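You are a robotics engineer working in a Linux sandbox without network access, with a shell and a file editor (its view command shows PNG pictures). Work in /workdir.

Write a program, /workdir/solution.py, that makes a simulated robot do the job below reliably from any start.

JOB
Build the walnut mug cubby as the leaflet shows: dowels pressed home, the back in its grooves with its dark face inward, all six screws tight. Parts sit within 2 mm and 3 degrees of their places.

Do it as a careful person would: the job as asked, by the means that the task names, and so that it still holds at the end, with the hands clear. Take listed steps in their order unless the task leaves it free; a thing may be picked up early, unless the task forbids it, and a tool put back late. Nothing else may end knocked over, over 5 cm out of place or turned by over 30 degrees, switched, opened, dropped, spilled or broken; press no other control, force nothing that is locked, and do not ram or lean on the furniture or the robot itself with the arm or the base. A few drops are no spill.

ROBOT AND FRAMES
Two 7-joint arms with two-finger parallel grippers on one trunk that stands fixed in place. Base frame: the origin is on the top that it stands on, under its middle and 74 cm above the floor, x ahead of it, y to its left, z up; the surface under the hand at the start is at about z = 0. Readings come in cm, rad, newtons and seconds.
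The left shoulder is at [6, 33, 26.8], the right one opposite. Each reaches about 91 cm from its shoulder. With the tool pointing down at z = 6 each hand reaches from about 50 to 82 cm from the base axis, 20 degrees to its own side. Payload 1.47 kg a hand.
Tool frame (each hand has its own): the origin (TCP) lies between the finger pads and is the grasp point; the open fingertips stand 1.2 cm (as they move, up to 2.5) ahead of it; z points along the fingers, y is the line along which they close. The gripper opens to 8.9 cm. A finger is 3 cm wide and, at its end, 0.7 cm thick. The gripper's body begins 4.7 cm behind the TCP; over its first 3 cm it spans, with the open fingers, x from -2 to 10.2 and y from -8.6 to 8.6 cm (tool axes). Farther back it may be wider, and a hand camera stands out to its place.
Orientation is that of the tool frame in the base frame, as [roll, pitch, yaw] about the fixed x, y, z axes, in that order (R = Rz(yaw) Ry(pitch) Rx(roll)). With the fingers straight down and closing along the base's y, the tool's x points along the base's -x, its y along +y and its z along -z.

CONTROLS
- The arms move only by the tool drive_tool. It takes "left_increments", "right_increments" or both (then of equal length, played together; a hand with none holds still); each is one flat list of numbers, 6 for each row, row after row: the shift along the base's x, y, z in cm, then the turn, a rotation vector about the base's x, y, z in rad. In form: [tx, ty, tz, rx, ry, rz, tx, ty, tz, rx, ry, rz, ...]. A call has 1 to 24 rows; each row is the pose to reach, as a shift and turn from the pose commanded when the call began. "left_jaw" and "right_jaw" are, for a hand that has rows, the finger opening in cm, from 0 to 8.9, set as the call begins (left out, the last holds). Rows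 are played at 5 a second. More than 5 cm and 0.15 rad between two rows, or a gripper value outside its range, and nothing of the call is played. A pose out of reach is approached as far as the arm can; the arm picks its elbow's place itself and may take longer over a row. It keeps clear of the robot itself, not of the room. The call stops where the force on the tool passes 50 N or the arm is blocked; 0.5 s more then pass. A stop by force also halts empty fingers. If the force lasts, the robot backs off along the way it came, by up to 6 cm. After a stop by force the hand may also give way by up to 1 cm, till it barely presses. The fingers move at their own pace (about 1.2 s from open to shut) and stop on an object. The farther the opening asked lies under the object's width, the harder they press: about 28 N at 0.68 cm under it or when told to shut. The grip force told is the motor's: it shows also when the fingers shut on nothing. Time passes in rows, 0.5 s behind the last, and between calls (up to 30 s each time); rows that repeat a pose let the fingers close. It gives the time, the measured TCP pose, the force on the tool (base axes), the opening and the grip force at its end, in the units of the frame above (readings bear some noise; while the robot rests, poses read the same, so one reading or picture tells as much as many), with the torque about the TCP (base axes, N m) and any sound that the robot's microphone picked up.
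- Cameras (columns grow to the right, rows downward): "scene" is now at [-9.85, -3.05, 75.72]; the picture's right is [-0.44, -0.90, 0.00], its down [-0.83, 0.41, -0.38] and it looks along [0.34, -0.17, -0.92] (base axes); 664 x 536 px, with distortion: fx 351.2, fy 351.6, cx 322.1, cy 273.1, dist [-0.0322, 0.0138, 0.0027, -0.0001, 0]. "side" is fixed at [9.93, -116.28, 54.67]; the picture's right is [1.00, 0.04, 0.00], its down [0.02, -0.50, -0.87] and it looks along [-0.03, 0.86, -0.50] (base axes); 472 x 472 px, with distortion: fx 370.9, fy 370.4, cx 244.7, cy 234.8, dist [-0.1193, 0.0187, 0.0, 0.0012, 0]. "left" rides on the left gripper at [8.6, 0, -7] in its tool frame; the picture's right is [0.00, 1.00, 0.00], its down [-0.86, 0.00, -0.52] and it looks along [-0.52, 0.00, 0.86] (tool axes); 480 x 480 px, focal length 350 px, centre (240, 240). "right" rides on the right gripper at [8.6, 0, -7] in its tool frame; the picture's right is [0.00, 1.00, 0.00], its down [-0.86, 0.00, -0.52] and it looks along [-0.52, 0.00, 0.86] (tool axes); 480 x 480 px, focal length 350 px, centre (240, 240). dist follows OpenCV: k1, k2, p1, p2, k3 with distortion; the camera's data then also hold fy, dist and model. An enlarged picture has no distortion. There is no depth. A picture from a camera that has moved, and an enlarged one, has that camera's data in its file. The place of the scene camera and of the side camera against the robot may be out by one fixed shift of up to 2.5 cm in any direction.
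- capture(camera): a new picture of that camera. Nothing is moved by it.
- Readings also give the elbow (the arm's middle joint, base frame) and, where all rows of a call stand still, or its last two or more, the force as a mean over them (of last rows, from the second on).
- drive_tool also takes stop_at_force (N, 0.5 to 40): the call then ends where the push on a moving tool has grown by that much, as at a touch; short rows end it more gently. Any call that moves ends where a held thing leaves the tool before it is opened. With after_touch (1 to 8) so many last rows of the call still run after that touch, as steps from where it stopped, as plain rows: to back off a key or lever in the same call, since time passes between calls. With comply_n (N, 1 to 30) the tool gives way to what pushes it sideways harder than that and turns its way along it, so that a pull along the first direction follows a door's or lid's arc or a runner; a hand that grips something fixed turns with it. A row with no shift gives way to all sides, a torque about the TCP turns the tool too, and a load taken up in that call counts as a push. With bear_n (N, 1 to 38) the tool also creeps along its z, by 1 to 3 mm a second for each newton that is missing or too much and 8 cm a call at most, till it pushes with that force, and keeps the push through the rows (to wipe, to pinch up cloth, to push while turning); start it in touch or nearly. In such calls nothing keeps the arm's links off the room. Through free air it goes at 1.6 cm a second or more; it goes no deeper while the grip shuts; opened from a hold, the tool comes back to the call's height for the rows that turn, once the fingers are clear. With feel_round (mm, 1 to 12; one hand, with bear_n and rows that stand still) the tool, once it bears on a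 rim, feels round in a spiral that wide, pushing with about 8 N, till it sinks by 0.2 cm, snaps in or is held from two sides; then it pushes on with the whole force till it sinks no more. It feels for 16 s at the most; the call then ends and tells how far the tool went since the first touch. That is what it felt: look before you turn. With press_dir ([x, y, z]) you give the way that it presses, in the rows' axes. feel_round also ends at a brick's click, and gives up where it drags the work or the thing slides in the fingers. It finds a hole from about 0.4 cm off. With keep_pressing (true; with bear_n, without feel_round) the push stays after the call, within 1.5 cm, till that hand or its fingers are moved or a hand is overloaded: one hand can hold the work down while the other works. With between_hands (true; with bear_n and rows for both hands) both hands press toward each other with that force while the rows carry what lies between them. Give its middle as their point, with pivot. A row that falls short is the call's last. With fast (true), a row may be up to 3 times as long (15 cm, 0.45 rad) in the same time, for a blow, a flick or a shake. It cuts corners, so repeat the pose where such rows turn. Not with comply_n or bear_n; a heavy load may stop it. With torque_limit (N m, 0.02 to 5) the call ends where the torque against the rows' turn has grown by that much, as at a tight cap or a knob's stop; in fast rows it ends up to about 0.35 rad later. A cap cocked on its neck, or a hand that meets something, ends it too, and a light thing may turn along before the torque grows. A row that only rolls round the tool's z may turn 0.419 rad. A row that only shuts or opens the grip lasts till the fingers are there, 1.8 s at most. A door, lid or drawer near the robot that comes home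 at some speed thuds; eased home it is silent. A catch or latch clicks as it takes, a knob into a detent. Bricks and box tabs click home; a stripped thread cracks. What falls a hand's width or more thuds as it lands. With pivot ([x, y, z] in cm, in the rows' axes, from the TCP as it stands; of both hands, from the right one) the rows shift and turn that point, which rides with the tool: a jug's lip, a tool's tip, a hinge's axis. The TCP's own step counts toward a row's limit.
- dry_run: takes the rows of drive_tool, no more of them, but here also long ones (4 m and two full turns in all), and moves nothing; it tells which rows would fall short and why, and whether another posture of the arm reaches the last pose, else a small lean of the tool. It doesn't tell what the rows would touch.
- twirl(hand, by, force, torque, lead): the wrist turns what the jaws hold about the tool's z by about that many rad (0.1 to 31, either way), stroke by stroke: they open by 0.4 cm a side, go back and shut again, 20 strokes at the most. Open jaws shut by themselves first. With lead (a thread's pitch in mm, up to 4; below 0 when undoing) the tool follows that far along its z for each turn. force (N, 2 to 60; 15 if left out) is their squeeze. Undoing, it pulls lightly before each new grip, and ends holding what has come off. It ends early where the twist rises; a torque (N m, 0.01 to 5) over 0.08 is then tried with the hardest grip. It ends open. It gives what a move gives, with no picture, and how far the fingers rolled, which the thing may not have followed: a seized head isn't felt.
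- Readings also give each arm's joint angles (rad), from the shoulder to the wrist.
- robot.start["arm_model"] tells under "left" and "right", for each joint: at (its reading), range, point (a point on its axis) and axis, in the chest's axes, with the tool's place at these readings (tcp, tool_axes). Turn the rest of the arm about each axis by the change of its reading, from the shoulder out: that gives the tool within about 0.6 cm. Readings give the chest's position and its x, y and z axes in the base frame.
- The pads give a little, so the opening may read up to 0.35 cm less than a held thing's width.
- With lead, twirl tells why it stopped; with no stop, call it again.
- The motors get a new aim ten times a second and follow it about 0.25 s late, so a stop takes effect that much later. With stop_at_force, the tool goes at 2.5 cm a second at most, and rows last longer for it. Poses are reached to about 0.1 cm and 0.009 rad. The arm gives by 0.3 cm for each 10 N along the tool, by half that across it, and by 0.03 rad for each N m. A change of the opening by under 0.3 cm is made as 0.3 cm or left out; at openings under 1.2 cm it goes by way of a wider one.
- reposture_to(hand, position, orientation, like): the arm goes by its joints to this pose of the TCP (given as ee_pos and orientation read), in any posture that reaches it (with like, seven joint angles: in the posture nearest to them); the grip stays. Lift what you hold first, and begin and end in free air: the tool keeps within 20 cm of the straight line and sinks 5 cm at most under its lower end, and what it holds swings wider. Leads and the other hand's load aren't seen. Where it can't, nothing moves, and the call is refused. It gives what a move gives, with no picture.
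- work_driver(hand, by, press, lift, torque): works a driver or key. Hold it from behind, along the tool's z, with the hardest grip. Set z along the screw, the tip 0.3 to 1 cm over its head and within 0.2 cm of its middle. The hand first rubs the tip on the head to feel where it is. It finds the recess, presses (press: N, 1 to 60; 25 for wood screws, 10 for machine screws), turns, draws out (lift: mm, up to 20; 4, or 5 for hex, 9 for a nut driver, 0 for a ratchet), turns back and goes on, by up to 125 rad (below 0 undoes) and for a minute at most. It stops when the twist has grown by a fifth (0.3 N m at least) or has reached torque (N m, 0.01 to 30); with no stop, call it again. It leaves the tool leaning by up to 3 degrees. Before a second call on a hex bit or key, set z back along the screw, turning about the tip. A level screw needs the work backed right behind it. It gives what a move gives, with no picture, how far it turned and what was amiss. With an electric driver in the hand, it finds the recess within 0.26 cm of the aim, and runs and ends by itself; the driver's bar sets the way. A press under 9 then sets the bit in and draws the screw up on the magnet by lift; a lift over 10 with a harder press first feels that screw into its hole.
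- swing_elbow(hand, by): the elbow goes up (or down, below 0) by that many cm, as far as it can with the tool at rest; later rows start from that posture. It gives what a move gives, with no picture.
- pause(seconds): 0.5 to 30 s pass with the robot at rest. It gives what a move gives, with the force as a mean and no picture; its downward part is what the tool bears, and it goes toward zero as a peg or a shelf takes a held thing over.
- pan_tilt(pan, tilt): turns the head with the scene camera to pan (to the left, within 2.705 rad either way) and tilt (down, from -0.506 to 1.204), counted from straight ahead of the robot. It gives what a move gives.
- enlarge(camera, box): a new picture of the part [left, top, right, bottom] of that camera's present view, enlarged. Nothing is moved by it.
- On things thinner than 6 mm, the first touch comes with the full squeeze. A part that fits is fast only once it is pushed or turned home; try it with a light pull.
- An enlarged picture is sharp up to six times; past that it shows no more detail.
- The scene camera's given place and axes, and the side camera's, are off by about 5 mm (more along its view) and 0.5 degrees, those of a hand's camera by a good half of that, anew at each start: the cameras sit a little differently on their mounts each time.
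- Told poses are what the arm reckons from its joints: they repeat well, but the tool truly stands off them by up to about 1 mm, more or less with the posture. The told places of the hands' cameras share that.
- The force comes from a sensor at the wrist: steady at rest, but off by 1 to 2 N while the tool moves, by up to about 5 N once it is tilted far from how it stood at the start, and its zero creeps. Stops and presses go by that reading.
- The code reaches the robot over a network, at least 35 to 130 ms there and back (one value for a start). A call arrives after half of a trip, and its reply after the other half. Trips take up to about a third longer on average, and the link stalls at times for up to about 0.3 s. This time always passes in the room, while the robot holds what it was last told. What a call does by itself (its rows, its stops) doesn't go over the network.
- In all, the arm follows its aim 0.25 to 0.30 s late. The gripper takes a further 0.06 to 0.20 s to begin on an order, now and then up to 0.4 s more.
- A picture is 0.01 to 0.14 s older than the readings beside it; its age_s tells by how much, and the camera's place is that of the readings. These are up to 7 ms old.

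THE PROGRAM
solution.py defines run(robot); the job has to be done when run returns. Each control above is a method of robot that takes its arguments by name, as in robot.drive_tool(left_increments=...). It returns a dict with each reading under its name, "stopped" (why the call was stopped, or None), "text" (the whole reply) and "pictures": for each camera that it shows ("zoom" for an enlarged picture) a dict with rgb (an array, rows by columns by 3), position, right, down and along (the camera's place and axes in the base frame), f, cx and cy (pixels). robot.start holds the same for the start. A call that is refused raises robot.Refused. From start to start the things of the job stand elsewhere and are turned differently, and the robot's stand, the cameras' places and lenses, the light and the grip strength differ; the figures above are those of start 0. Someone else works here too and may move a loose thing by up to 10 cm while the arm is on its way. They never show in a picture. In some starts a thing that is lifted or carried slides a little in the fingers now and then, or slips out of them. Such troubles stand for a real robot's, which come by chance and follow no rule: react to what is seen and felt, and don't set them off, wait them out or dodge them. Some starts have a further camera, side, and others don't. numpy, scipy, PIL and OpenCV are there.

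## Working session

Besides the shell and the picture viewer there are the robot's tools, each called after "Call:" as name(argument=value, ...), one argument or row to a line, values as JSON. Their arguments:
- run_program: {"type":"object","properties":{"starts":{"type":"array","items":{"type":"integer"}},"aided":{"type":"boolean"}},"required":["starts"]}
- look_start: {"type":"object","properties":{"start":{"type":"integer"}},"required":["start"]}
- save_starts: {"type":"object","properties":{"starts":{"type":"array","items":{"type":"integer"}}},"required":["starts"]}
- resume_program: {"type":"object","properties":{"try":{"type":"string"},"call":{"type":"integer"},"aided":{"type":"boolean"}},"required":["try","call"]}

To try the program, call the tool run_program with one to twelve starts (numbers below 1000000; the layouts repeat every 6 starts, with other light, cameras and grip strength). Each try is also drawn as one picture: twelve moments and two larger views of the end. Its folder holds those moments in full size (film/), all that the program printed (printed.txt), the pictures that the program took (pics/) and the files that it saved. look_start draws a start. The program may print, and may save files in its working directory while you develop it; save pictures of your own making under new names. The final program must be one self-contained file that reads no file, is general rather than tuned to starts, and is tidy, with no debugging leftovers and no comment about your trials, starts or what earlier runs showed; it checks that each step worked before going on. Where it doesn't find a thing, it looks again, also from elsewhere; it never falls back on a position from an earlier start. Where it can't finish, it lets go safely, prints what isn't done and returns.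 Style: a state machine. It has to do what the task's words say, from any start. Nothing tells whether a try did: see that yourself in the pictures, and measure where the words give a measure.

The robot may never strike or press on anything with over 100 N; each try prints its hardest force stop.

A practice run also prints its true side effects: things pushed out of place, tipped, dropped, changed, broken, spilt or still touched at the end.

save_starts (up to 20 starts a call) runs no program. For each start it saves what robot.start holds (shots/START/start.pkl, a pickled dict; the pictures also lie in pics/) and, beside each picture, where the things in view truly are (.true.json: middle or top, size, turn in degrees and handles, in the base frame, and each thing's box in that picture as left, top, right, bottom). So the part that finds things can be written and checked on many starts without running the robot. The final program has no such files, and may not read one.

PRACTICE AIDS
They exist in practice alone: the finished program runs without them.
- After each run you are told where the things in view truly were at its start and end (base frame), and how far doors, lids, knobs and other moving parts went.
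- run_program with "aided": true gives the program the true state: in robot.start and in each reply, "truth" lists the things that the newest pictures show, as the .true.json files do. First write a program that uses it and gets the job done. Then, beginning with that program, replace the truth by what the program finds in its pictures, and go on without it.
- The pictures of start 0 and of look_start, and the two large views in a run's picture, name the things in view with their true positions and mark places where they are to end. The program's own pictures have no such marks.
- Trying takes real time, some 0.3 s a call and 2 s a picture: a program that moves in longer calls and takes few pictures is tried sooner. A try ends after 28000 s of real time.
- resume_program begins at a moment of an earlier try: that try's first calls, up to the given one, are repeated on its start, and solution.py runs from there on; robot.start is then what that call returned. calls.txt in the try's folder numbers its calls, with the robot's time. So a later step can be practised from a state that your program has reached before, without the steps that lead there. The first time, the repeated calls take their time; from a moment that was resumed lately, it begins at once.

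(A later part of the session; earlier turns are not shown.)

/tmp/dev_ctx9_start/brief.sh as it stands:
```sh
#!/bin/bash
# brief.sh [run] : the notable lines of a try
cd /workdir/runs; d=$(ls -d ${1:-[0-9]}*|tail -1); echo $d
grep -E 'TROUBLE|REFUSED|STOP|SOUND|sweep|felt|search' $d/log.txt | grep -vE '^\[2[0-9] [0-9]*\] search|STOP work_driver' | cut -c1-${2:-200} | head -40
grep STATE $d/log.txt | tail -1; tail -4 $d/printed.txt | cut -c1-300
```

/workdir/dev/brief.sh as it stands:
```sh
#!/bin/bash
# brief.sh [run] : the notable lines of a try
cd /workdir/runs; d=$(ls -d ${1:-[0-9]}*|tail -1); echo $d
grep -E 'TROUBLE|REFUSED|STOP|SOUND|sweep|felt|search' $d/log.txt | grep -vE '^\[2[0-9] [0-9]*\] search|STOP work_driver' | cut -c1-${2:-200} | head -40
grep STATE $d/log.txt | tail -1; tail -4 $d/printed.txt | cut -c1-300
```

Call:
run_program(
  starts=[19,20,21,22,23,24,25,26],
)

```text
start 19: the program ran to its end; ended at 2070 s after 941 calls; force stops 0; side effects: none; picture: runs/065_start19/film.png
truly, at the start (base frame, cm): cubby bottom middle [22.3, 27.4, 0.8], turned -90.0 degrees; cubby side middle [26.8, 73.3, 8.3], turned 5.0 degrees; cubby side middle [27.8, 62.3, 8.3], turned 5.0 degrees; cubby divider middle [27.3, 67.8, 7.7], turned 5.0 degrees; cubby back middle [28.3, 57.1, 10.5], turned 5.0 degrees; cubby top middle [26.2, 79.2, 8.3], turned 5.0 degrees; wooden dowel middle [7.8, -12.9, 3.0], turned -95.0 degrees; cross screwdriver middle [31.0, -5.9, 10.1], turned -90.0 degrees; electric cross screwdriver middle [30.9, -14.3, 15.9], turned -90.0 degrees; way bar (green end pushed in: it drives in; red: o middle [30.4, -14.3, 10.8], slid to 0.5 (shut -0.5, open 0.5); tool block middle [31.0, -10.0, 3.5], turned -90.0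 degrees; leaflet middle [58.1, 22.5, 13.3], turned -99.0 degrees; board holder middle [27.3, 68.3, 2.0], turned -85.0 degrees; screw stand middle [9.9, -5.6, 1.6], turned -95.0 degrees
truly, at the end (base frame, cm): cubby bottom middle [27.5, 24.1, 0.8], turned -83.0 degrees; cubby side middle [25.4, 40.2, 10.8], turned -79.0 degrees; cubby side middle [29.6, 8.0, 10.8], turned 120.0 degrees; cubby divider middle [26.8, 24.0, 10.8], turned 155.0 degrees; cubby back middle [34.0, 24.9, 10.7], turned -83.0 degrees; cubby top middle [27.4, 24.1, 20.7], turned -83.0 degrees; wood screw middle [30.9, 24.6, 19.7], turned -108.0 degrees; wood screw middle [22.7, 23.5, 19.7], turned 38.0 degrees; wood screw middle [24.8, 7.4, 19.7], turned -57.0 degrees; wood screw middle [28.8, 40.6, 19.7], turned -60.0 degrees; wood screw middle [33.0, 8.5, 19.7], turned 52.0 degrees
truly, parts that move: way bar (green end pushed in: it drives in; red: o slides from -5 (shut) to 5 (open) mm: 5 at the start, 5 to 5 on the way, 5 at the end; electric cross screwdriver shaft turns from 0 (shut) to 360 (open) degrees: 0 at the start, -27349.4 to 0 on the way, -27349.3 at the end
The cubby is built.

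start 20: the program ran to its end; ended at 2208 s after 999 calls; force stops 1, the hardest at 50 N; side effects: none; picture: runs/065_start20/film.png
truly, at the start (base frame, cm): cubby bottom middle [24.1, 23.9, 0.8], turned -78.0 degrees; cubby side middle [19.7, 73.4, 8.3], turned 7.0 degrees; cubby side middle [21.0, 62.5, 8.3], turned 7.0 degrees; cubby divider middle [20.3, 68.0, 7.7], turned 7.0 degrees; cubby back middle [21.6, 57.3, 10.5], turned 7.0 degrees; cubby top middle [19.0, 79.4, 8.3], turned 7.0 degrees; wooden dowel middle [4.7, -10.1, 3.0], turned -53.0 degrees; wooden dowel middle [6.5, -12.5, 3.0], turned -53.0 degrees; wooden dowel middle [11.9, -19.7, 3.0], turned -53.0 degrees; wooden dowel middle [13.7, -22.1, 3.0], turned -53.0 degrees; wooden dowel middle [10.7, -13.1, 3.0], turned -53.0 degrees; wooden dowel middle [12.5, -15.5, 3.0], turned -53.0 degrees; cross screwdriver middle [31.0, -10.9, 10.1], turned -90.0 degrees; electric cross screwdriver middle [30.9, -19.3, 15.9], turned -90.0 degrees; leaflet middle [51.7, 23.5, 13.3], turned -81.0 degrees; way bar (green end pushed in: it drives in; red: o middle [30.4, -19.3, 10.8], slid to 0.5 (shut -0.5, open 0.5)
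truly, at the end (base frame, cm): cubby bottom middle [28.1, 24.3, 0.8], turned -83.0 degrees; cubby side middle [26.3, 40.4, 10.8], turned 92.0 degrees; cubby side middle [30.0, 8.2, 10.8], turned -96.0 degrees; cubby divider middle [27.5, 24.2, 10.8], turned -93.0 degrees; cubby back middle [34.7, 25.0, 10.7], turned -84.0 degrees; cubby top middle [28.2, 24.2, 20.7], turned -83.0 degrees; wooden dowel middle [21.5, 39.8, 2.0], turned 40.0 degrees; wooden dowel middle [29.8, 40.8, 2.0], turned 36.0 degrees; wood screw middle [29.8, 40.8, 19.7], turned 4.0 degrees; wood screw middle [25.2, 7.6, 19.7], turned -36.0 degrees; wooden dowel middle [23.4, 23.7, 2.0], turned -109.0 degrees; wooden dowel middle [31.6, 24.7, 2.0], turned -113.0 degrees; wood screw middle [33.5, 8.6, 19.7], turned 64.0 degrees; wood screw middle [21.5, 39.8, 19.7], turned -10.0 degrees; wooden dowel middle [25.2, 7.6, 2.0], turned -55.0 degrees; wooden dowel middle [33.5, 8.6, 2.0], turned -55.0 degrees
truly, parts that move: way bar (green end pushed in: it drives in; red: o slides from -5 (shut) to 5 (open) mm: 5 at the start, 5 to 5 on the way, 5 at the end; electric cross screwdriver shaft turns from 0 (shut) to 360 (open) degrees: -0 at the start, -25946.9 to -0 on the way, -25946.9 at the end
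press_dowel: the left hand was stopped: stopped in row 1 (left hand): the force on the tool passed its limit at 50 N (the readings are from after the stop); the commanded pose is now the measured one
fetch_screw: the left hand was stopped: out of reach
The cubby is built.

start 21: the program ran to its end; ended at 2061 s after 988 calls; force stops 1, the hardest at 50 N; side effects: none; picture: runs/065_start21/film.png
truly, at the start (base frame, cm): cubby bottom middle [21.6, 31.3, 0.8], turned -94.0 degrees; cubby side middle [27.6, 71.5, 8.3], turned 9.0 degrees; cubby side middle [29.3, 60.6, 8.3], turned 9.0 degrees; cubby divider middle [28.5, 66.1, 7.7], turned 9.0 degrees; cubby back middle [30.1, 55.4, 10.5], turned 9.0 degrees; cubby top middle [26.7, 77.4, 8.3], turned 9.0 degrees; cross screwdriver middle [31.0, -5.9, 10.1], turned -90.0 degrees; electric cross screwdriver middle [30.9, -14.3, 15.9], turned -90.0 degrees; way bar (green end pushed in: it drives in; red: o middle [30.4, -14.3, 10.8], slid to 0.5 (shut -0.5, open 0.5); tool block middle [31.0, -10.0, 3.5], turned -90.0 degrees; electric cross screwdriver shaft middle [31.0, -14.3, 5.5], turned to -0.0 degrees (shut 0.0, open 360.0); leaflet middle [48.5, 24.2, 13.3], turned -81.0 degrees; board holder middle [28.4, 66.5, 2.0], turned -81.0 degrees; screw stand middle [12.1, 0.2, 1.6], turned -67.0 degrees
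truly, at the end (base frame, cm): cubby bottom middle [26.0, 26.2, 0.8], turned -86.0 degrees; cubby side middle [24.9, 42.4, 10.8], turned 95.0 degrees; cubby side middle [27.2, 10.0, 10.8], turned -92.0 degrees; cubby divider middle [25.4, 26.2, 10.8], turned -170.0 degrees; cubby back middle [32.5, 26.7, 10.7], turned -86.0 degrees; cubby top middle [26.0, 26.2, 20.7], turned -86.0 degrees; wood screw middle [20.0, 42.0, 19.7], turned 124.0 degrees; wood screw middle [22.4, 9.7, 19.7], turned 16.0 degrees; wood screw middle [21.2, 25.8, 19.7], turned 34.0 degrees; wood screw middle [30.6, 10.3, 19.7], turned 34.0 degrees; wood screw middle [28.3, 42.6, 19.7], turned -121.0 degrees; wood screw middle [29.5, 26.4, 19.7], turned -10.0 degrees
truly, parts that move: way bar (green end pushed in: it drives in; red: o slides from -5 (shut) to 5 (open) mm: 5 at the start, 5 to 5 on the way, 5 at the end; electric cross screwdriver shaft turns from 0 (shut) to 360 (open) degrees: -0 at the start, -24143.2 to -0 on the way, -24143.2 at the end
The cubby is built.

start 22: the program ran to its end; ended at 1901 s after 878 calls; force stops 1, the hardest at 50 N; side effects: none; picture: runs/065_start22/film.png
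truly, at the start (base frame, cm): cubby bottom middle [23.8, 29.5, 0.8], turned -89.0 degrees; cubby side middle [21.8, 70.6, 8.3], turned 8.0 degrees; cubby side middle [23.3, 59.7, 8.3], turned 8.0 degrees; cubby divider middle [22.5, 65.1, 7.7], turned 8.0 degrees; cubby back middle [24.0, 54.4, 10.5], turned 8.0 degrees; cubby top middle [21.0, 76.5, 8.3], turned 8.0 degrees; wooden dowel middle [11.6, 1.7, 3.0], turned -104.0 degrees; wooden dowel middle [10.8, -1.2, 3.0], turned -104.0 degrees; wooden dowel middle [8.6, -10.0, 3.0], turned -104.0 degrees; wooden dowel middle [7.8, -12.9, 3.0], turned -104.0 degrees; wooden dowel middle [13.0, -4.9, 3.0], turned -104.0 degrees; wooden dowel middle [12.2, -7.8, 3.0], turned -104.0 degrees; cross screwdriver middle [31.0, -5.9, 10.1], turned -90.0 degrees; electric cross screwdriver middle [30.9, -14.3, 15.9], turned -90.0 degrees; way bar (green end pushed in: it drives in; red: o middle [30.4, -14.3, 10.8], slid to 0.5 (shut -0.5, open 0.5); tool block middle [31.0, -10.0, 3.5], turned -90.0 degrees
truly, at the end (base frame, cm): cubby bottom middle [27.8, 24.7, 0.8], turned -87.0 degrees; cubby side middle [27.1, 40.9, 10.8], turned 95.0 degrees; cubby side middle [28.6, 8.6, 10.8], turned -90.0 degrees; cubby divider middle [27.2, 24.7, 10.8], turned 166.0 degrees; cubby back middle [34.4, 25.0, 10.7], turned -87.0 degrees; cubby top middle [27.8, 24.7, 20.7], turned -87.0 degrees; wooden dowel middle [22.3, 40.7, 2.0], turned -56.0 degrees; wooden dowel middle [30.6, 41.1, 2.0], turned -58.0 degrees; wood screw middle [23.8, 8.3, 19.7], turned -47.0 degrees; wood screw middle [30.5, 41.1, 19.7], turned -19.0 degrees; wooden dowel middle [23.0, 24.5, 2.0], turned -30.0 degrees; wooden dowel middle [31.3,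 24.9, 2.0], turned -120.0 degrees; wood screw middle [31.3, 24.9, 19.7], turned -65.0 degrees; wood screw middle [23.0, 24.5, 19.7], turned 13.0 degrees; wooden dowel middle [23.8, 8.3, 2.0], turned -25.0 degrees; wooden dowel middle [32.1, 8.7, 2.0], turned -60.0 degrees
truly, parts that move: way bar (green end pushed in: it drives in; red: o slides from -5 (shut) to 5 (open) mm: 5 at the start, 5 to 5 on the way, 5 at the end; electric cross screwdriver shaft turns from 0 (shut) to 360 (open) degrees: 0.6 at the start, -25005.9 to 0.6 on the way, -25005.7 at the end
The cubby is built.

start 23: the program ran to its end; ended at 1996 s after 927 calls; force stops 0; side effects: none; picture: runs/065_start23/film.png
truly, at the start (base frame, cm): cubby bottom middle [21.4, 25.7, 0.8], turned -96.0 degrees; cubby side middle [24.2, 73.5, 8.3], turned 17.0 degrees; cubby side middle [27.3, 63.0, 8.3], turned 17.0 degrees; cubby divider middle [25.8, 68.2, 7.7], turned 17.0 degrees; cubby back middle [28.9, 57.9, 10.5], turned 17.0 degrees; cubby top middle [22.5, 79.3, 8.3], turned 17.0 degrees; wooden dowel middle [11.6, -2.9, 3.0], turned -82.0 degrees; wooden dowel middle [12.0, -5.9, 3.0], turned -82.0 degrees; wooden dowel middle [13.3, -14.8, 3.0], turned -82.0 degrees; wooden dowel middle [13.8, -17.8, 3.0], turned -82.0 degrees; wooden dowel middle [15.4, -8.4, 3.0], turned -82.0 degrees; wooden dowel middle [15.9, -11.4, 3.0], turned -82.0 degrees; cross screwdriver middle [31.0, -5.9, 10.1], turned -90.0 degrees; electric cross screwdriver middle [30.9, -14.3, 15.9], turned -90.0 degrees; way bar (green end pushed in: it drives in; red: o middle [30.4, -14.3, 10.8], slid to 0.5 (shut -0.5, open 0.5); leaflet middle [54.7, 22.4, 13.3], turned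 -106.0 degrees
truly, at the end (base frame, cm): cubby bottom middle [27.3, 23.3, 0.8], turned -86.0 degrees; cubby side middle [26.1, 39.5, 10.8], turned -82.0 degrees; cubby side middle [28.5, 7.2, 10.8], turned 105.0 degrees; cubby divider middle [26.7, 23.3, 10.8], turned -158.0 degrees; cubby back middle [33.8, 23.8, 10.7], turned -86.0 degrees; cubby top middle [27.3, 23.3, 20.7], turned -86.0 degrees; wooden dowel middle [21.3, 39.1, 2.0], turned 33.0 degrees; wooden dowel middle [29.6, 39.7, 2.0], turned 6.0 degrees; wood screw middle [21.3, 39.1, 19.7], turned -136.0 degrees; wood screw middle [29.6, 39.7, 19.7], turned -154.0 degrees; wooden dowel middle [22.5, 23.0, 2.0], turned 64.0 degrees; wooden dowel middle [30.8, 23.6, 2.0], turned 62.0 degrees; wood screw middle [22.5, 22.9, 19.7], turned -1.0 degrees; wood screw middle [32.0, 7.4, 19.7], turned -86.0 degrees; wooden dowel middle [23.7, 6.8, 2.0], turned -83.0 degrees; wooden dowel middle [32.0, 7.4, 2.0], turned -55.0 degrees
truly, parts that move: way bar (green end pushed in: it drives in; red: o slides from -5 (shut) to 5 (open) mm: 5 at the start, 5 to 5 on the way, 5 at the end; electric cross screwdriver shaft turns from 0 (shut) to 360 (open) degrees: -0 at the start, -25068.9 to -0 on the way, -25068.9 at the end
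fetch_screw: the left hand doesn't get to its place
fetch_screw: the left hand was stopped: out of reach
The cubby is built.

start 24: the program ran to its end; ended at 769 s after 464 calls; force stops 0; side effects: none; picture: runs/065_start24/film.png
truly, at the start (base frame, cm): cubby bottom middle [20.5, -34.8, 0.8], turned -89.0 degrees; cubby side middle [26.2, 17.7, 8.3], turned 8.0 degrees; cubby side middle [27.8, 6.8, 8.3], turned 8.0 degrees; cubby divider middle [27.0, 12.2, 7.7], turned 8.0 degrees; cubby back middle [28.6, 1.6, 10.5], turned 8.0 degrees; cubby top middle [25.4, 23.6, 8.3], turned 8.0 degrees; wooden dowel middle [8.0, -61.6, 3.0], turned -119.0 degrees; wooden dowel middle [6.5, -64.2, 3.0], turned -119.0 degrees; wood screw middle [5.1, -66.9, 2.3], turned -119.0 degrees; wood screw middle [3.6, -69.5, 2.3], turned -119.0 degrees; wooden dowel middle [2.1, -72.1, 3.0], turned -119.0 degrees; wooden dowel middle [0.6, -74.7, 3.0], turned -119.0 degrees; wood screw middle [10.6, -63.1, 2.3], turned -119.0 degrees; wood screw middle [9.2, -65.7, 2.3], turned -119.0 degrees; wooden dowel middle [7.7, -68.3, 3.0], turned -119.0 degrees; wooden dowel middle [6.2, -70.9, 3.0], turned -119.0 degrees
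truly, at the end (base frame, cm): cubby bottom middle [27.6, -32.2, 0.8], turned -100.0 degrees; cubby side middle [30.3, -16.3, 10.8], turned -26.0 degrees; cubby side middle [24.9, -48.2, 11.1], turned 170.0 degrees; cubby divider middle [27.0, 12.2, 7.7], turned 8.0 degrees; cubby back middle [28.6, 1.6, 10.5], turned 8.0 degrees; cubby top middle [25.4, 23.6, 8.3], turned 8.0 degrees; wooden dowel middle [25.6, -15.5, 2.0], turned 21.0 degrees; wooden dowel middle [33.8, -16.8, 2.0], turned 22.0 degrees; wood screw middle [5.1, -66.9, 2.3], turned -119.0 degrees; wood screw middle [3.6, -69.5, 2.3], turned -119.0 degrees; wooden dowel middle [2.1, -72.1, 3.0], turned -119.0 degrees; wooden dowel middle [0.6, -74.7, 3.0], turned -119.0 degrees; wood screw middle [10.6, -63.2, 2.3], turned -119.0 degrees; wood screw middle [9.1, -65.8, 2.3], turned -119.0 degrees; wooden dowel middle [20.2, -47.4, 2.0], turned -39.0 degrees; wooden dowel middle [28.4, -48.8, 2.0], turned -39.0 degrees
set_upright: the right side doesn't go onto its dowels
set_upright: what the right hand held has slipped out
Not done: 2 dowels, 6 screws, parts ['right side', 'divider', 'back', 'top']

start 25: the program ran to its end; ended at 2156 s after 978 calls; force stops 3, the hardest at 50 N; side effects: none; picture: runs/065_start25/film.png
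truly, at the start (base frame, cm): cubby bottom middle [22.3, 27.4, 0.8], turned -90.0 degrees; cubby side middle [26.8, 73.3, 8.3], turned 5.0 degrees; cubby side middle [27.8, 62.3, 8.3], turned 5.0 degrees; cubby divider middle [27.3, 67.8, 7.7], turned 5.0 degrees; cubby back middle [28.3, 57.1, 10.5], turned 5.0 degrees; cubby top middle [26.2, 79.2, 8.3], turned 5.0 degrees; cross screwdriver middle [31.0, -5.9, 10.1], turned -90.0 degrees; electric cross screwdriver middle [30.9, -14.3, 15.9], turned -90.0 degrees; way bar (green end pushed in: it drives in; red: o middle [30.4, -14.3, 10.8], slid to 0.5 (shut -0.5, open 0.5); board holder middle [27.3, 68.3, 2.0], turned -85.0 degrees; leaflet middle [58.1, 22.5, 13.3], turned -99.0 degrees; tool block middle [31.0, -10.0, 3.5], turned -90.0 degrees
truly, at the end (base frame, cm): cubby bottom middle [28.3, 24.4, 0.8], turned -89.0 degrees; cubby side middle [28.0, 40.6, 10.8], turned -85.0 degrees; cubby side middle [28.6, 8.2, 10.8], turned 97.0 degrees; cubby divider middle [27.6, 24.4, 10.8], turned -68.0 degrees; cubby back middle [34.8, 24.5, 10.7], turned -89.0 degrees; cubby top middle [28.3, 24.4, 20.7], turned -89.0 degrees
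truly, parts that move: way bar (green end pushed in: it drives in; red: o slides from -5 (shut) to 5 (open) mm: 5 at the start, 5 to 5 on the way, 5 at the end; electric cross screwdriver shaft turns from 0 (shut) to 360 (open) degrees: 0.3 at the start, -41210.8 to 0.3 on the way, -41210.7 at the end
Not done: 0 dowels, 1 screws, parts []

start 26: the program ran to its end; ended at 2251 s after 1023 calls; force stops 1, the hardest at 50 N; side effects: none; picture: runs/065_start26/film.png
truly, at the start (base frame, cm): cubby bottom middle [24.1, 23.9, 0.8], turned -78.0 degrees; cubby side middle [19.7, 73.4, 8.3], turned 7.0 degrees; cubby side middle [21.0, 62.5, 8.3], turned 7.0 degrees; cubby divider middle [20.3, 68.0, 7.7], turned 7.0 degrees; cubby back middle [21.6, 57.3, 10.5], turned 7.0 degrees; cubby top middle [19.0, 79.4, 8.3], turned 7.0 degrees; wooden dowel middle [4.7, -10.1, 3.0], turned -53.0 degrees; wooden dowel middle [6.5, -12.5, 3.0], turned -53.0 degrees; wooden dowel middle [11.9, -19.7, 3.0], turned -53.0 degrees; wooden dowel middle [13.7, -22.1, 3.0], turned -53.0 degrees; wooden dowel middle [10.7, -13.1, 3.0], turned -53.0 degrees; wooden dowel middle [12.5, -15.5, 3.0], turned -53.0 degrees; cross screwdriver middle [31.0, -10.9, 10.1], turned -90.0 degrees; electric cross screwdriver middle [30.9, -19.3, 15.9], turned -90.0 degrees; leaflet middle [51.7, 23.5, 13.3], turned -81.0 degrees; board holder middle [20.3, 68.4, 2.0], turned -83.0 degrees
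truly, at the end (base frame, cm): cubby bottom middle [26.9, 23.9, 0.8], turned -82.0 degrees; cubby side middle [24.6, 39.9, 10.8], turned -78.0 degrees; cubby side middle [29.1, 7.8, 10.8], turned 136.0 degrees; cubby divider middle [26.2, 23.8, 10.8], turned 162.0 degrees; cubby back middle [33.4, 24.8, 10.7], turned -82.0 degrees; cubby top middle [26.9, 23.9, 20.7], turned -82.0 degrees; wooden dowel middle [19.9, 39.2, 2.0], turned 36.0 degrees; wooden dowel middle [28.1, 40.4, 2.0], turned 4.0 degrees; wood screw middle [24.4, 7.2, 19.7], turned -74.0 degrees; wooden dowel middle [22.1, 23.2, 2.0], turned -110.0 degrees; wooden dowel middle [30.3, 24.4, 2.0], turned -112.0 degrees; wood screw middle [32.6, 8.3, 19.7], turned 19.0 degrees; wood screw middle [28.1, 40.4, 19.7], turned 48.0 degrees; wooden dowel middle [24.4, 7.2, 2.0], turned -52.0 degrees; wooden dowel middle [32.6, 8.3, 2.0], turned -54.0 degrees; wood screw middle [30.3, 24.4, 19.7], turned 116.0 degrees
truly, parts that move: way bar (green end pushed in: it drives in; red: o slides from -5 (shut) to 5 (open) mm: 5 at the start, 5 to 5 on the way, 5 at the end; electric cross screwdriver shaft turns from 0 (shut) to 360 (open) degrees: -0 at the start, -27879 to -0 on the way, -27878.9 at the end
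fetch_screw: the left hand was stopped: out of reach
return_driver: the driver doesn't go into its hole
return_driver: the driver doesn't go into its hole
The cubby is built.
```

```bash
cd /workdir/dev; for s in 19 20 21 22 23 24 25 26; do ./brief.sh 065_start$s 170; echo; done
```

```text
065_start19
[35 46] search rack (27.19 68.44 0.00 | 4.81) 0.879
[35 46] search cubby (22.25 27.25 0.00 | 0.00) 0.922
[35 46] search driver (30.78 -14.22 0.00 | 0.00) 0.583
[35 46] search block (31.06 -9.72 0.00 | -0.88) 0.813
[35 46] search stand (9.81 -5.16 0.00 | -4.72) 0.739
[35 46] search leaflet (58.25 22.69 0.00 | -9.76) 0.946
[63 99] search cubby (30.54 32.07 0.00 | 10.79) 0.916
[76 121] search cubby (28.96 24.20 0.00 | 7.71) 0.916
[149 232] STOP drive_tool stopped in row 10 (left hand): it sank and bears again, or is held from two sides; the commanded pose is now the measured one [ 0.   0.8 -0.2] [
[149 241] felt [ 0.322 -0.197  1.44 ] stopped in row 10 (left hand): it sank and bears again, or is held from two sides; the commanded pose is now the measured one
[896 1923] SOUND None click
[937 2064] STATE finish top [ 3.5  0.  21.5] real 1570
The cubby is built.

065_start20
[33 48] search rack (20.31 68.59 0.00 | 6.01) 0.847
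[33 48] search cubby (23.75 24.25 0.00 | 11.56) 0.924
[33 48] search driver (30.78 -19.38 0.00 | 0.00) 0.573
[33 48] search block (30.91 -15.03 0.00 | 0.00) 0.838
[33 48] search stand (10.28 -15.16 0.00 | 37.55) 0.798
[33 48] search leaflet (51.88 23.62 0.00 | 8.38) 0.918
[62 101] search cubby (28.25 23.66 0.00 | 23.83) 0.924
[81 128] search cubby (30.98 24.16 0.00 | 16.12) 0.921
[107 169] search cubby (28.31 23.63 0.00 | 8.41) 0.92
[513 872] STOP drive_tool stopped in row 1 (left hand): the force on the tool passed its limit at 50 N (the readings are from after the stop); the commanded pose is now t
[513 872] TROUBLE press_dowel the left hand was stopped: stopped in row 1 (left hand): the force on the tool passed its limit at 50 N (the readings are from after the sto
[882 1722] TROUBLE fetch_screw the left hand was stopped: out of reach None
[995 2202] STATE finish top [ 3.5  0.  21.5] real 1601
press_dowel: the left hand was stopped: stopped in row 1 (left hand): the force on the tool passed its limit at 50 N (the readings are from after the stop); the commanded pose is now the measured one
fetch_screw: the left hand was stopped: out of reach
The cubby is built.

065_start21
[33 45] search rack (28.12 66.41 0.00 | 8.79) 0.847
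[33 45] search cubby (21.25 31.25 0.00 | -4.63) 0.919
[33 45] search driver (30.62 -13.91 0.00 | 0.00) 0.555
[33 45] search block (30.91 -10.19 0.00 | 0.00) 0.841
[33 45] search stand (12.31 0.00 0.00 | 23.39) 0.752
[33 45] search leaflet (48.12 23.81 0.00 | 11.63) 0.722
[55 96] search cubby (26.43 26.06 0.00 | -0.77) 0.92
[308 513] STOP drive_tool stopped in row 2 (left hand): the force on the tool passed its limit at 50 N (the readings are from after the stop); the commanded pose is now t
[982 2054] STATE finish top [ 3.5  0.  21.5] real 1553
The cubby is built.

065_start22
[35 48] search rack (22.50 65.16 0.00 | 7.61) 0.86
[35 48] search cubby (23.50 29.00 0.00 | 0.84) 0.915
[35 48] search driver (30.78 -14.22 0.00 | -3.01) 0.581
[35 48] search block (30.91 -10.34 0.00 | 0.00) 0.841
[35 48] search stand (11.06 -5.78 0.00 | -13.96) 0.793
[35 48] search leaflet (57.69 38.25 0.00 | -2.78) 0.933
[58 97] search cubby (28.47 24.19 0.00 | 2.31) 0.92
[432 745] STOP drive_tool stopped in row 2 (left hand): the force on the tool passed its limit at 50 N (the readings are from after the stop); the commanded pose is now t
[874 1895] STATE finish top [ 3.5  0.  21.5] real 1409
The cubby is built.

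065_start23
[33 47] search rack (26.25 68.75 0.00 | 16.79) 0.893
[33 47] search cubby (21.75 25.50 0.00 | -6.17) 0.92
[33 47] search driver (31.09 -14.38 0.00 | 0.00) 0.583
[33 47] search block (31.22 -10.34 0.00 | 0.00) 0.817
[33 47] search stand (14.50 -10.16 0.00 | 8.49) 0.783
[33 47] search leaflet (55.25 22.31 0.00 | -16.28) 0.916
[62 101] search cubby (28.19 23.68 0.00 | 1.54) 0.933
[872 1860] sweep left False want [ 1.36  0.13  0.    1.76  0.    1.25 -0.85] got [ 1.04  0.09  0.3   1.76 -0.03  1.27 -0.81] None
[874 1864] sweep left False want [ 1.36  0.13  0.    1.76  0.    1.25 -0.85] got [ 1.05  0.11  0.3   1.77 -0.04  1.27 -0.82] None
[876 1869] sweep left False want [ 1.36  0.13  0.    1.76  0.    1.25 -0.85] got [ 1.05  0.08  0.31  1.78 -0.07  1.25 -0.78] None
[878 1872] sweep left False want [ 1.36  0.13  0.    1.76  0.    1.25 -0.85] got [ 1.05  0.08  0.32  1.75 -0.05  1.27 -0.8 ] None
[878 1872] TROUBLE fetch_screw the left hand doesn't get to its place None
[882 1882] REFUSED reposture_to it found no way there; nothing moved
[890 1918] TROUBLE fetch_screw the left hand was stopped: out of reach None
[922 1991] STATE finish top [ 3.5  0.  21.5] real 1511
fetch_screw: the left hand doesn't get to its place
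fetch_screw: the left hand was stopped: out of reach
The cubby is built.

065_start24
[38 50] search rack (26.88 12.97 0.00 | 8.41) 0.888
[38 50] search cubby (20.75 -34.50 0.00 | 0.00) 0.928
[38 50] search driver (30.78 -74.06 0.00 | -9.04) 0.572
[38 50] search block (31.22 -70.19 0.00 | 0.00) 0.904
[38 50] search stand (5.75 -68.75 0.00 | -29.06) 0.807
[38 50] search leaflet (50.19 -36.00 0.00 | 7.91) 0.922
[67 111] search cubby (26.42 -26.23 0.00 | 0.77) 0.933
[452 753] TROUBLE set_upright the right side doesn't go onto its dowels None
[460 761] SOUND None thud
[460 761] STOP drive_tool stopped in row 6 (right hand): the held thing left the tool; the commanded pose is now the measured one [-0.3 -0.5  0.7] [ 0.9 -0.5 -0.2]
[460 764] TROUBLE set_upright what the right hand held has slipped out stopped in row 6 (right hand): the held thing left the tool; the commanded pose is now the measured
[461 764] STOP drive_tool stopped in row 1 (right hand): the held thing left the tool; the commanded pose is now the measured one [-0.3 -0.4  0.7] [ 0.7 -0.5 -0.2]
[461 764] sweep left False want [-1.86 -0.06  0.    1.4   0.    1.8  -0.  ] got [-1.6  -0.06 -0.24  1.4  -0.02  1.8   0.01] stopped in row 1 (right hand): the held thing 
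[460 764] STATE give_up right side [  3.5 -16.2   1.6] real 530
set_upright: the right side doesn't go onto its dowels
set_upright: what the right hand held has slipped out
Not done: 2 dowels, 6 screws, parts ['right side', 'divider', 'back', 'top']

065_start25
[34 43] search rack (26.88 68.12 0.00 | 5.59) 0.876
[34 43] search cubby (22.25 27.25 0.00 | 0.77) 0.925
[34 43] search driver (30.94 -14.06 0.00 | 0.00) 0.577
[34 43] search block (31.38 -10.03 0.00 | 0.00) 0.823
[34 43] search stand (10.12 -5.16 0.00 | -4.72) 0.75
[34 43] search leaflet (58.25 22.69 0.00 | -9.30) 0.932
[61 94] search cubby (31.70 15.87 0.00 | -1.48) 0.854
[72 115] search cubby (29.35 22.41 0.00 | -0.77) 0.916
[465 783] STOP drive_tool stopped in row 10 (left hand): it sank and bears again, or is held from two sides; the commanded pose is now the measured one [ 1.  -0.6  1.2] [
[465 796] felt [0.263 0.072 1.85 ] stopped in row 10 (left hand): it sank and bears again, or is held from two sides; the commanded pose is now the measured one
[919 1961] SOUND None click
[949 2071] SOUND None click
[959 2103] SOUND None click
[960 2129] STATE check_screw top [ 3.5  0.  21.5] real 1706
Not done: 0 dowels, 1 screws, parts []

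065_start26
[33 44] search rack (21.09 68.44 0.00 | 6.39) 0.839
[33 44] search cubby (24.25 24.25 0.00 | 11.56) 0.911
[33 44] search driver (30.78 -19.06 0.00 | 0.00) 0.563
[33 44] search block (30.91 -15.03 0.00 | -1.77) 0.805
[33 44] search stand (10.44 -15.16 0.00 | 37.55) 0.79
[33 44] search leaflet (51.88 23.62 0.00 | 8.83) 0.901
[58 94] search cubby (28.16 23.49 0.00 | 20.04) 0.908
[76 119] search cubby (30.49 24.53 0.00 | 13.88) 0.903
[88 139] search cubby (28.67 23.51 0.00 | 7.71) 0.903
[126 195] STOP drive_tool stopped in row 10 (left hand): it sank and bears again, or is held from two sides; the commanded pose is now the measured one [-0.1  0.1  0.4] [
[126 199] felt [0.208 0.036 0.8  ] stopped in row 10 (left hand): it sank and bears again, or is held from two sides; the commanded pose is now the measured one
[323 532] STOP drive_tool stopped in row 2 (left hand): the force on the tool passed its limit at 50 N (the readings are from after the stop); the commanded pose is now t
[850 1638] TROUBLE fetch_screw the left hand was stopped: out of reach None
[990 2213] TROUBLE return_driver the driver doesn't go into its hole None
[1002 2225] TROUBLE return_driver the driver doesn't go into its hole None
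[1019 2245] STATE finish top [ 3.5  0.  21.5] real 1715
fetch_screw: the left hand was stopped: out of reach
return_driver: the driver doesn't go into its hole
return_driver: the driver doesn't go into its hole
The cubby is built.
```

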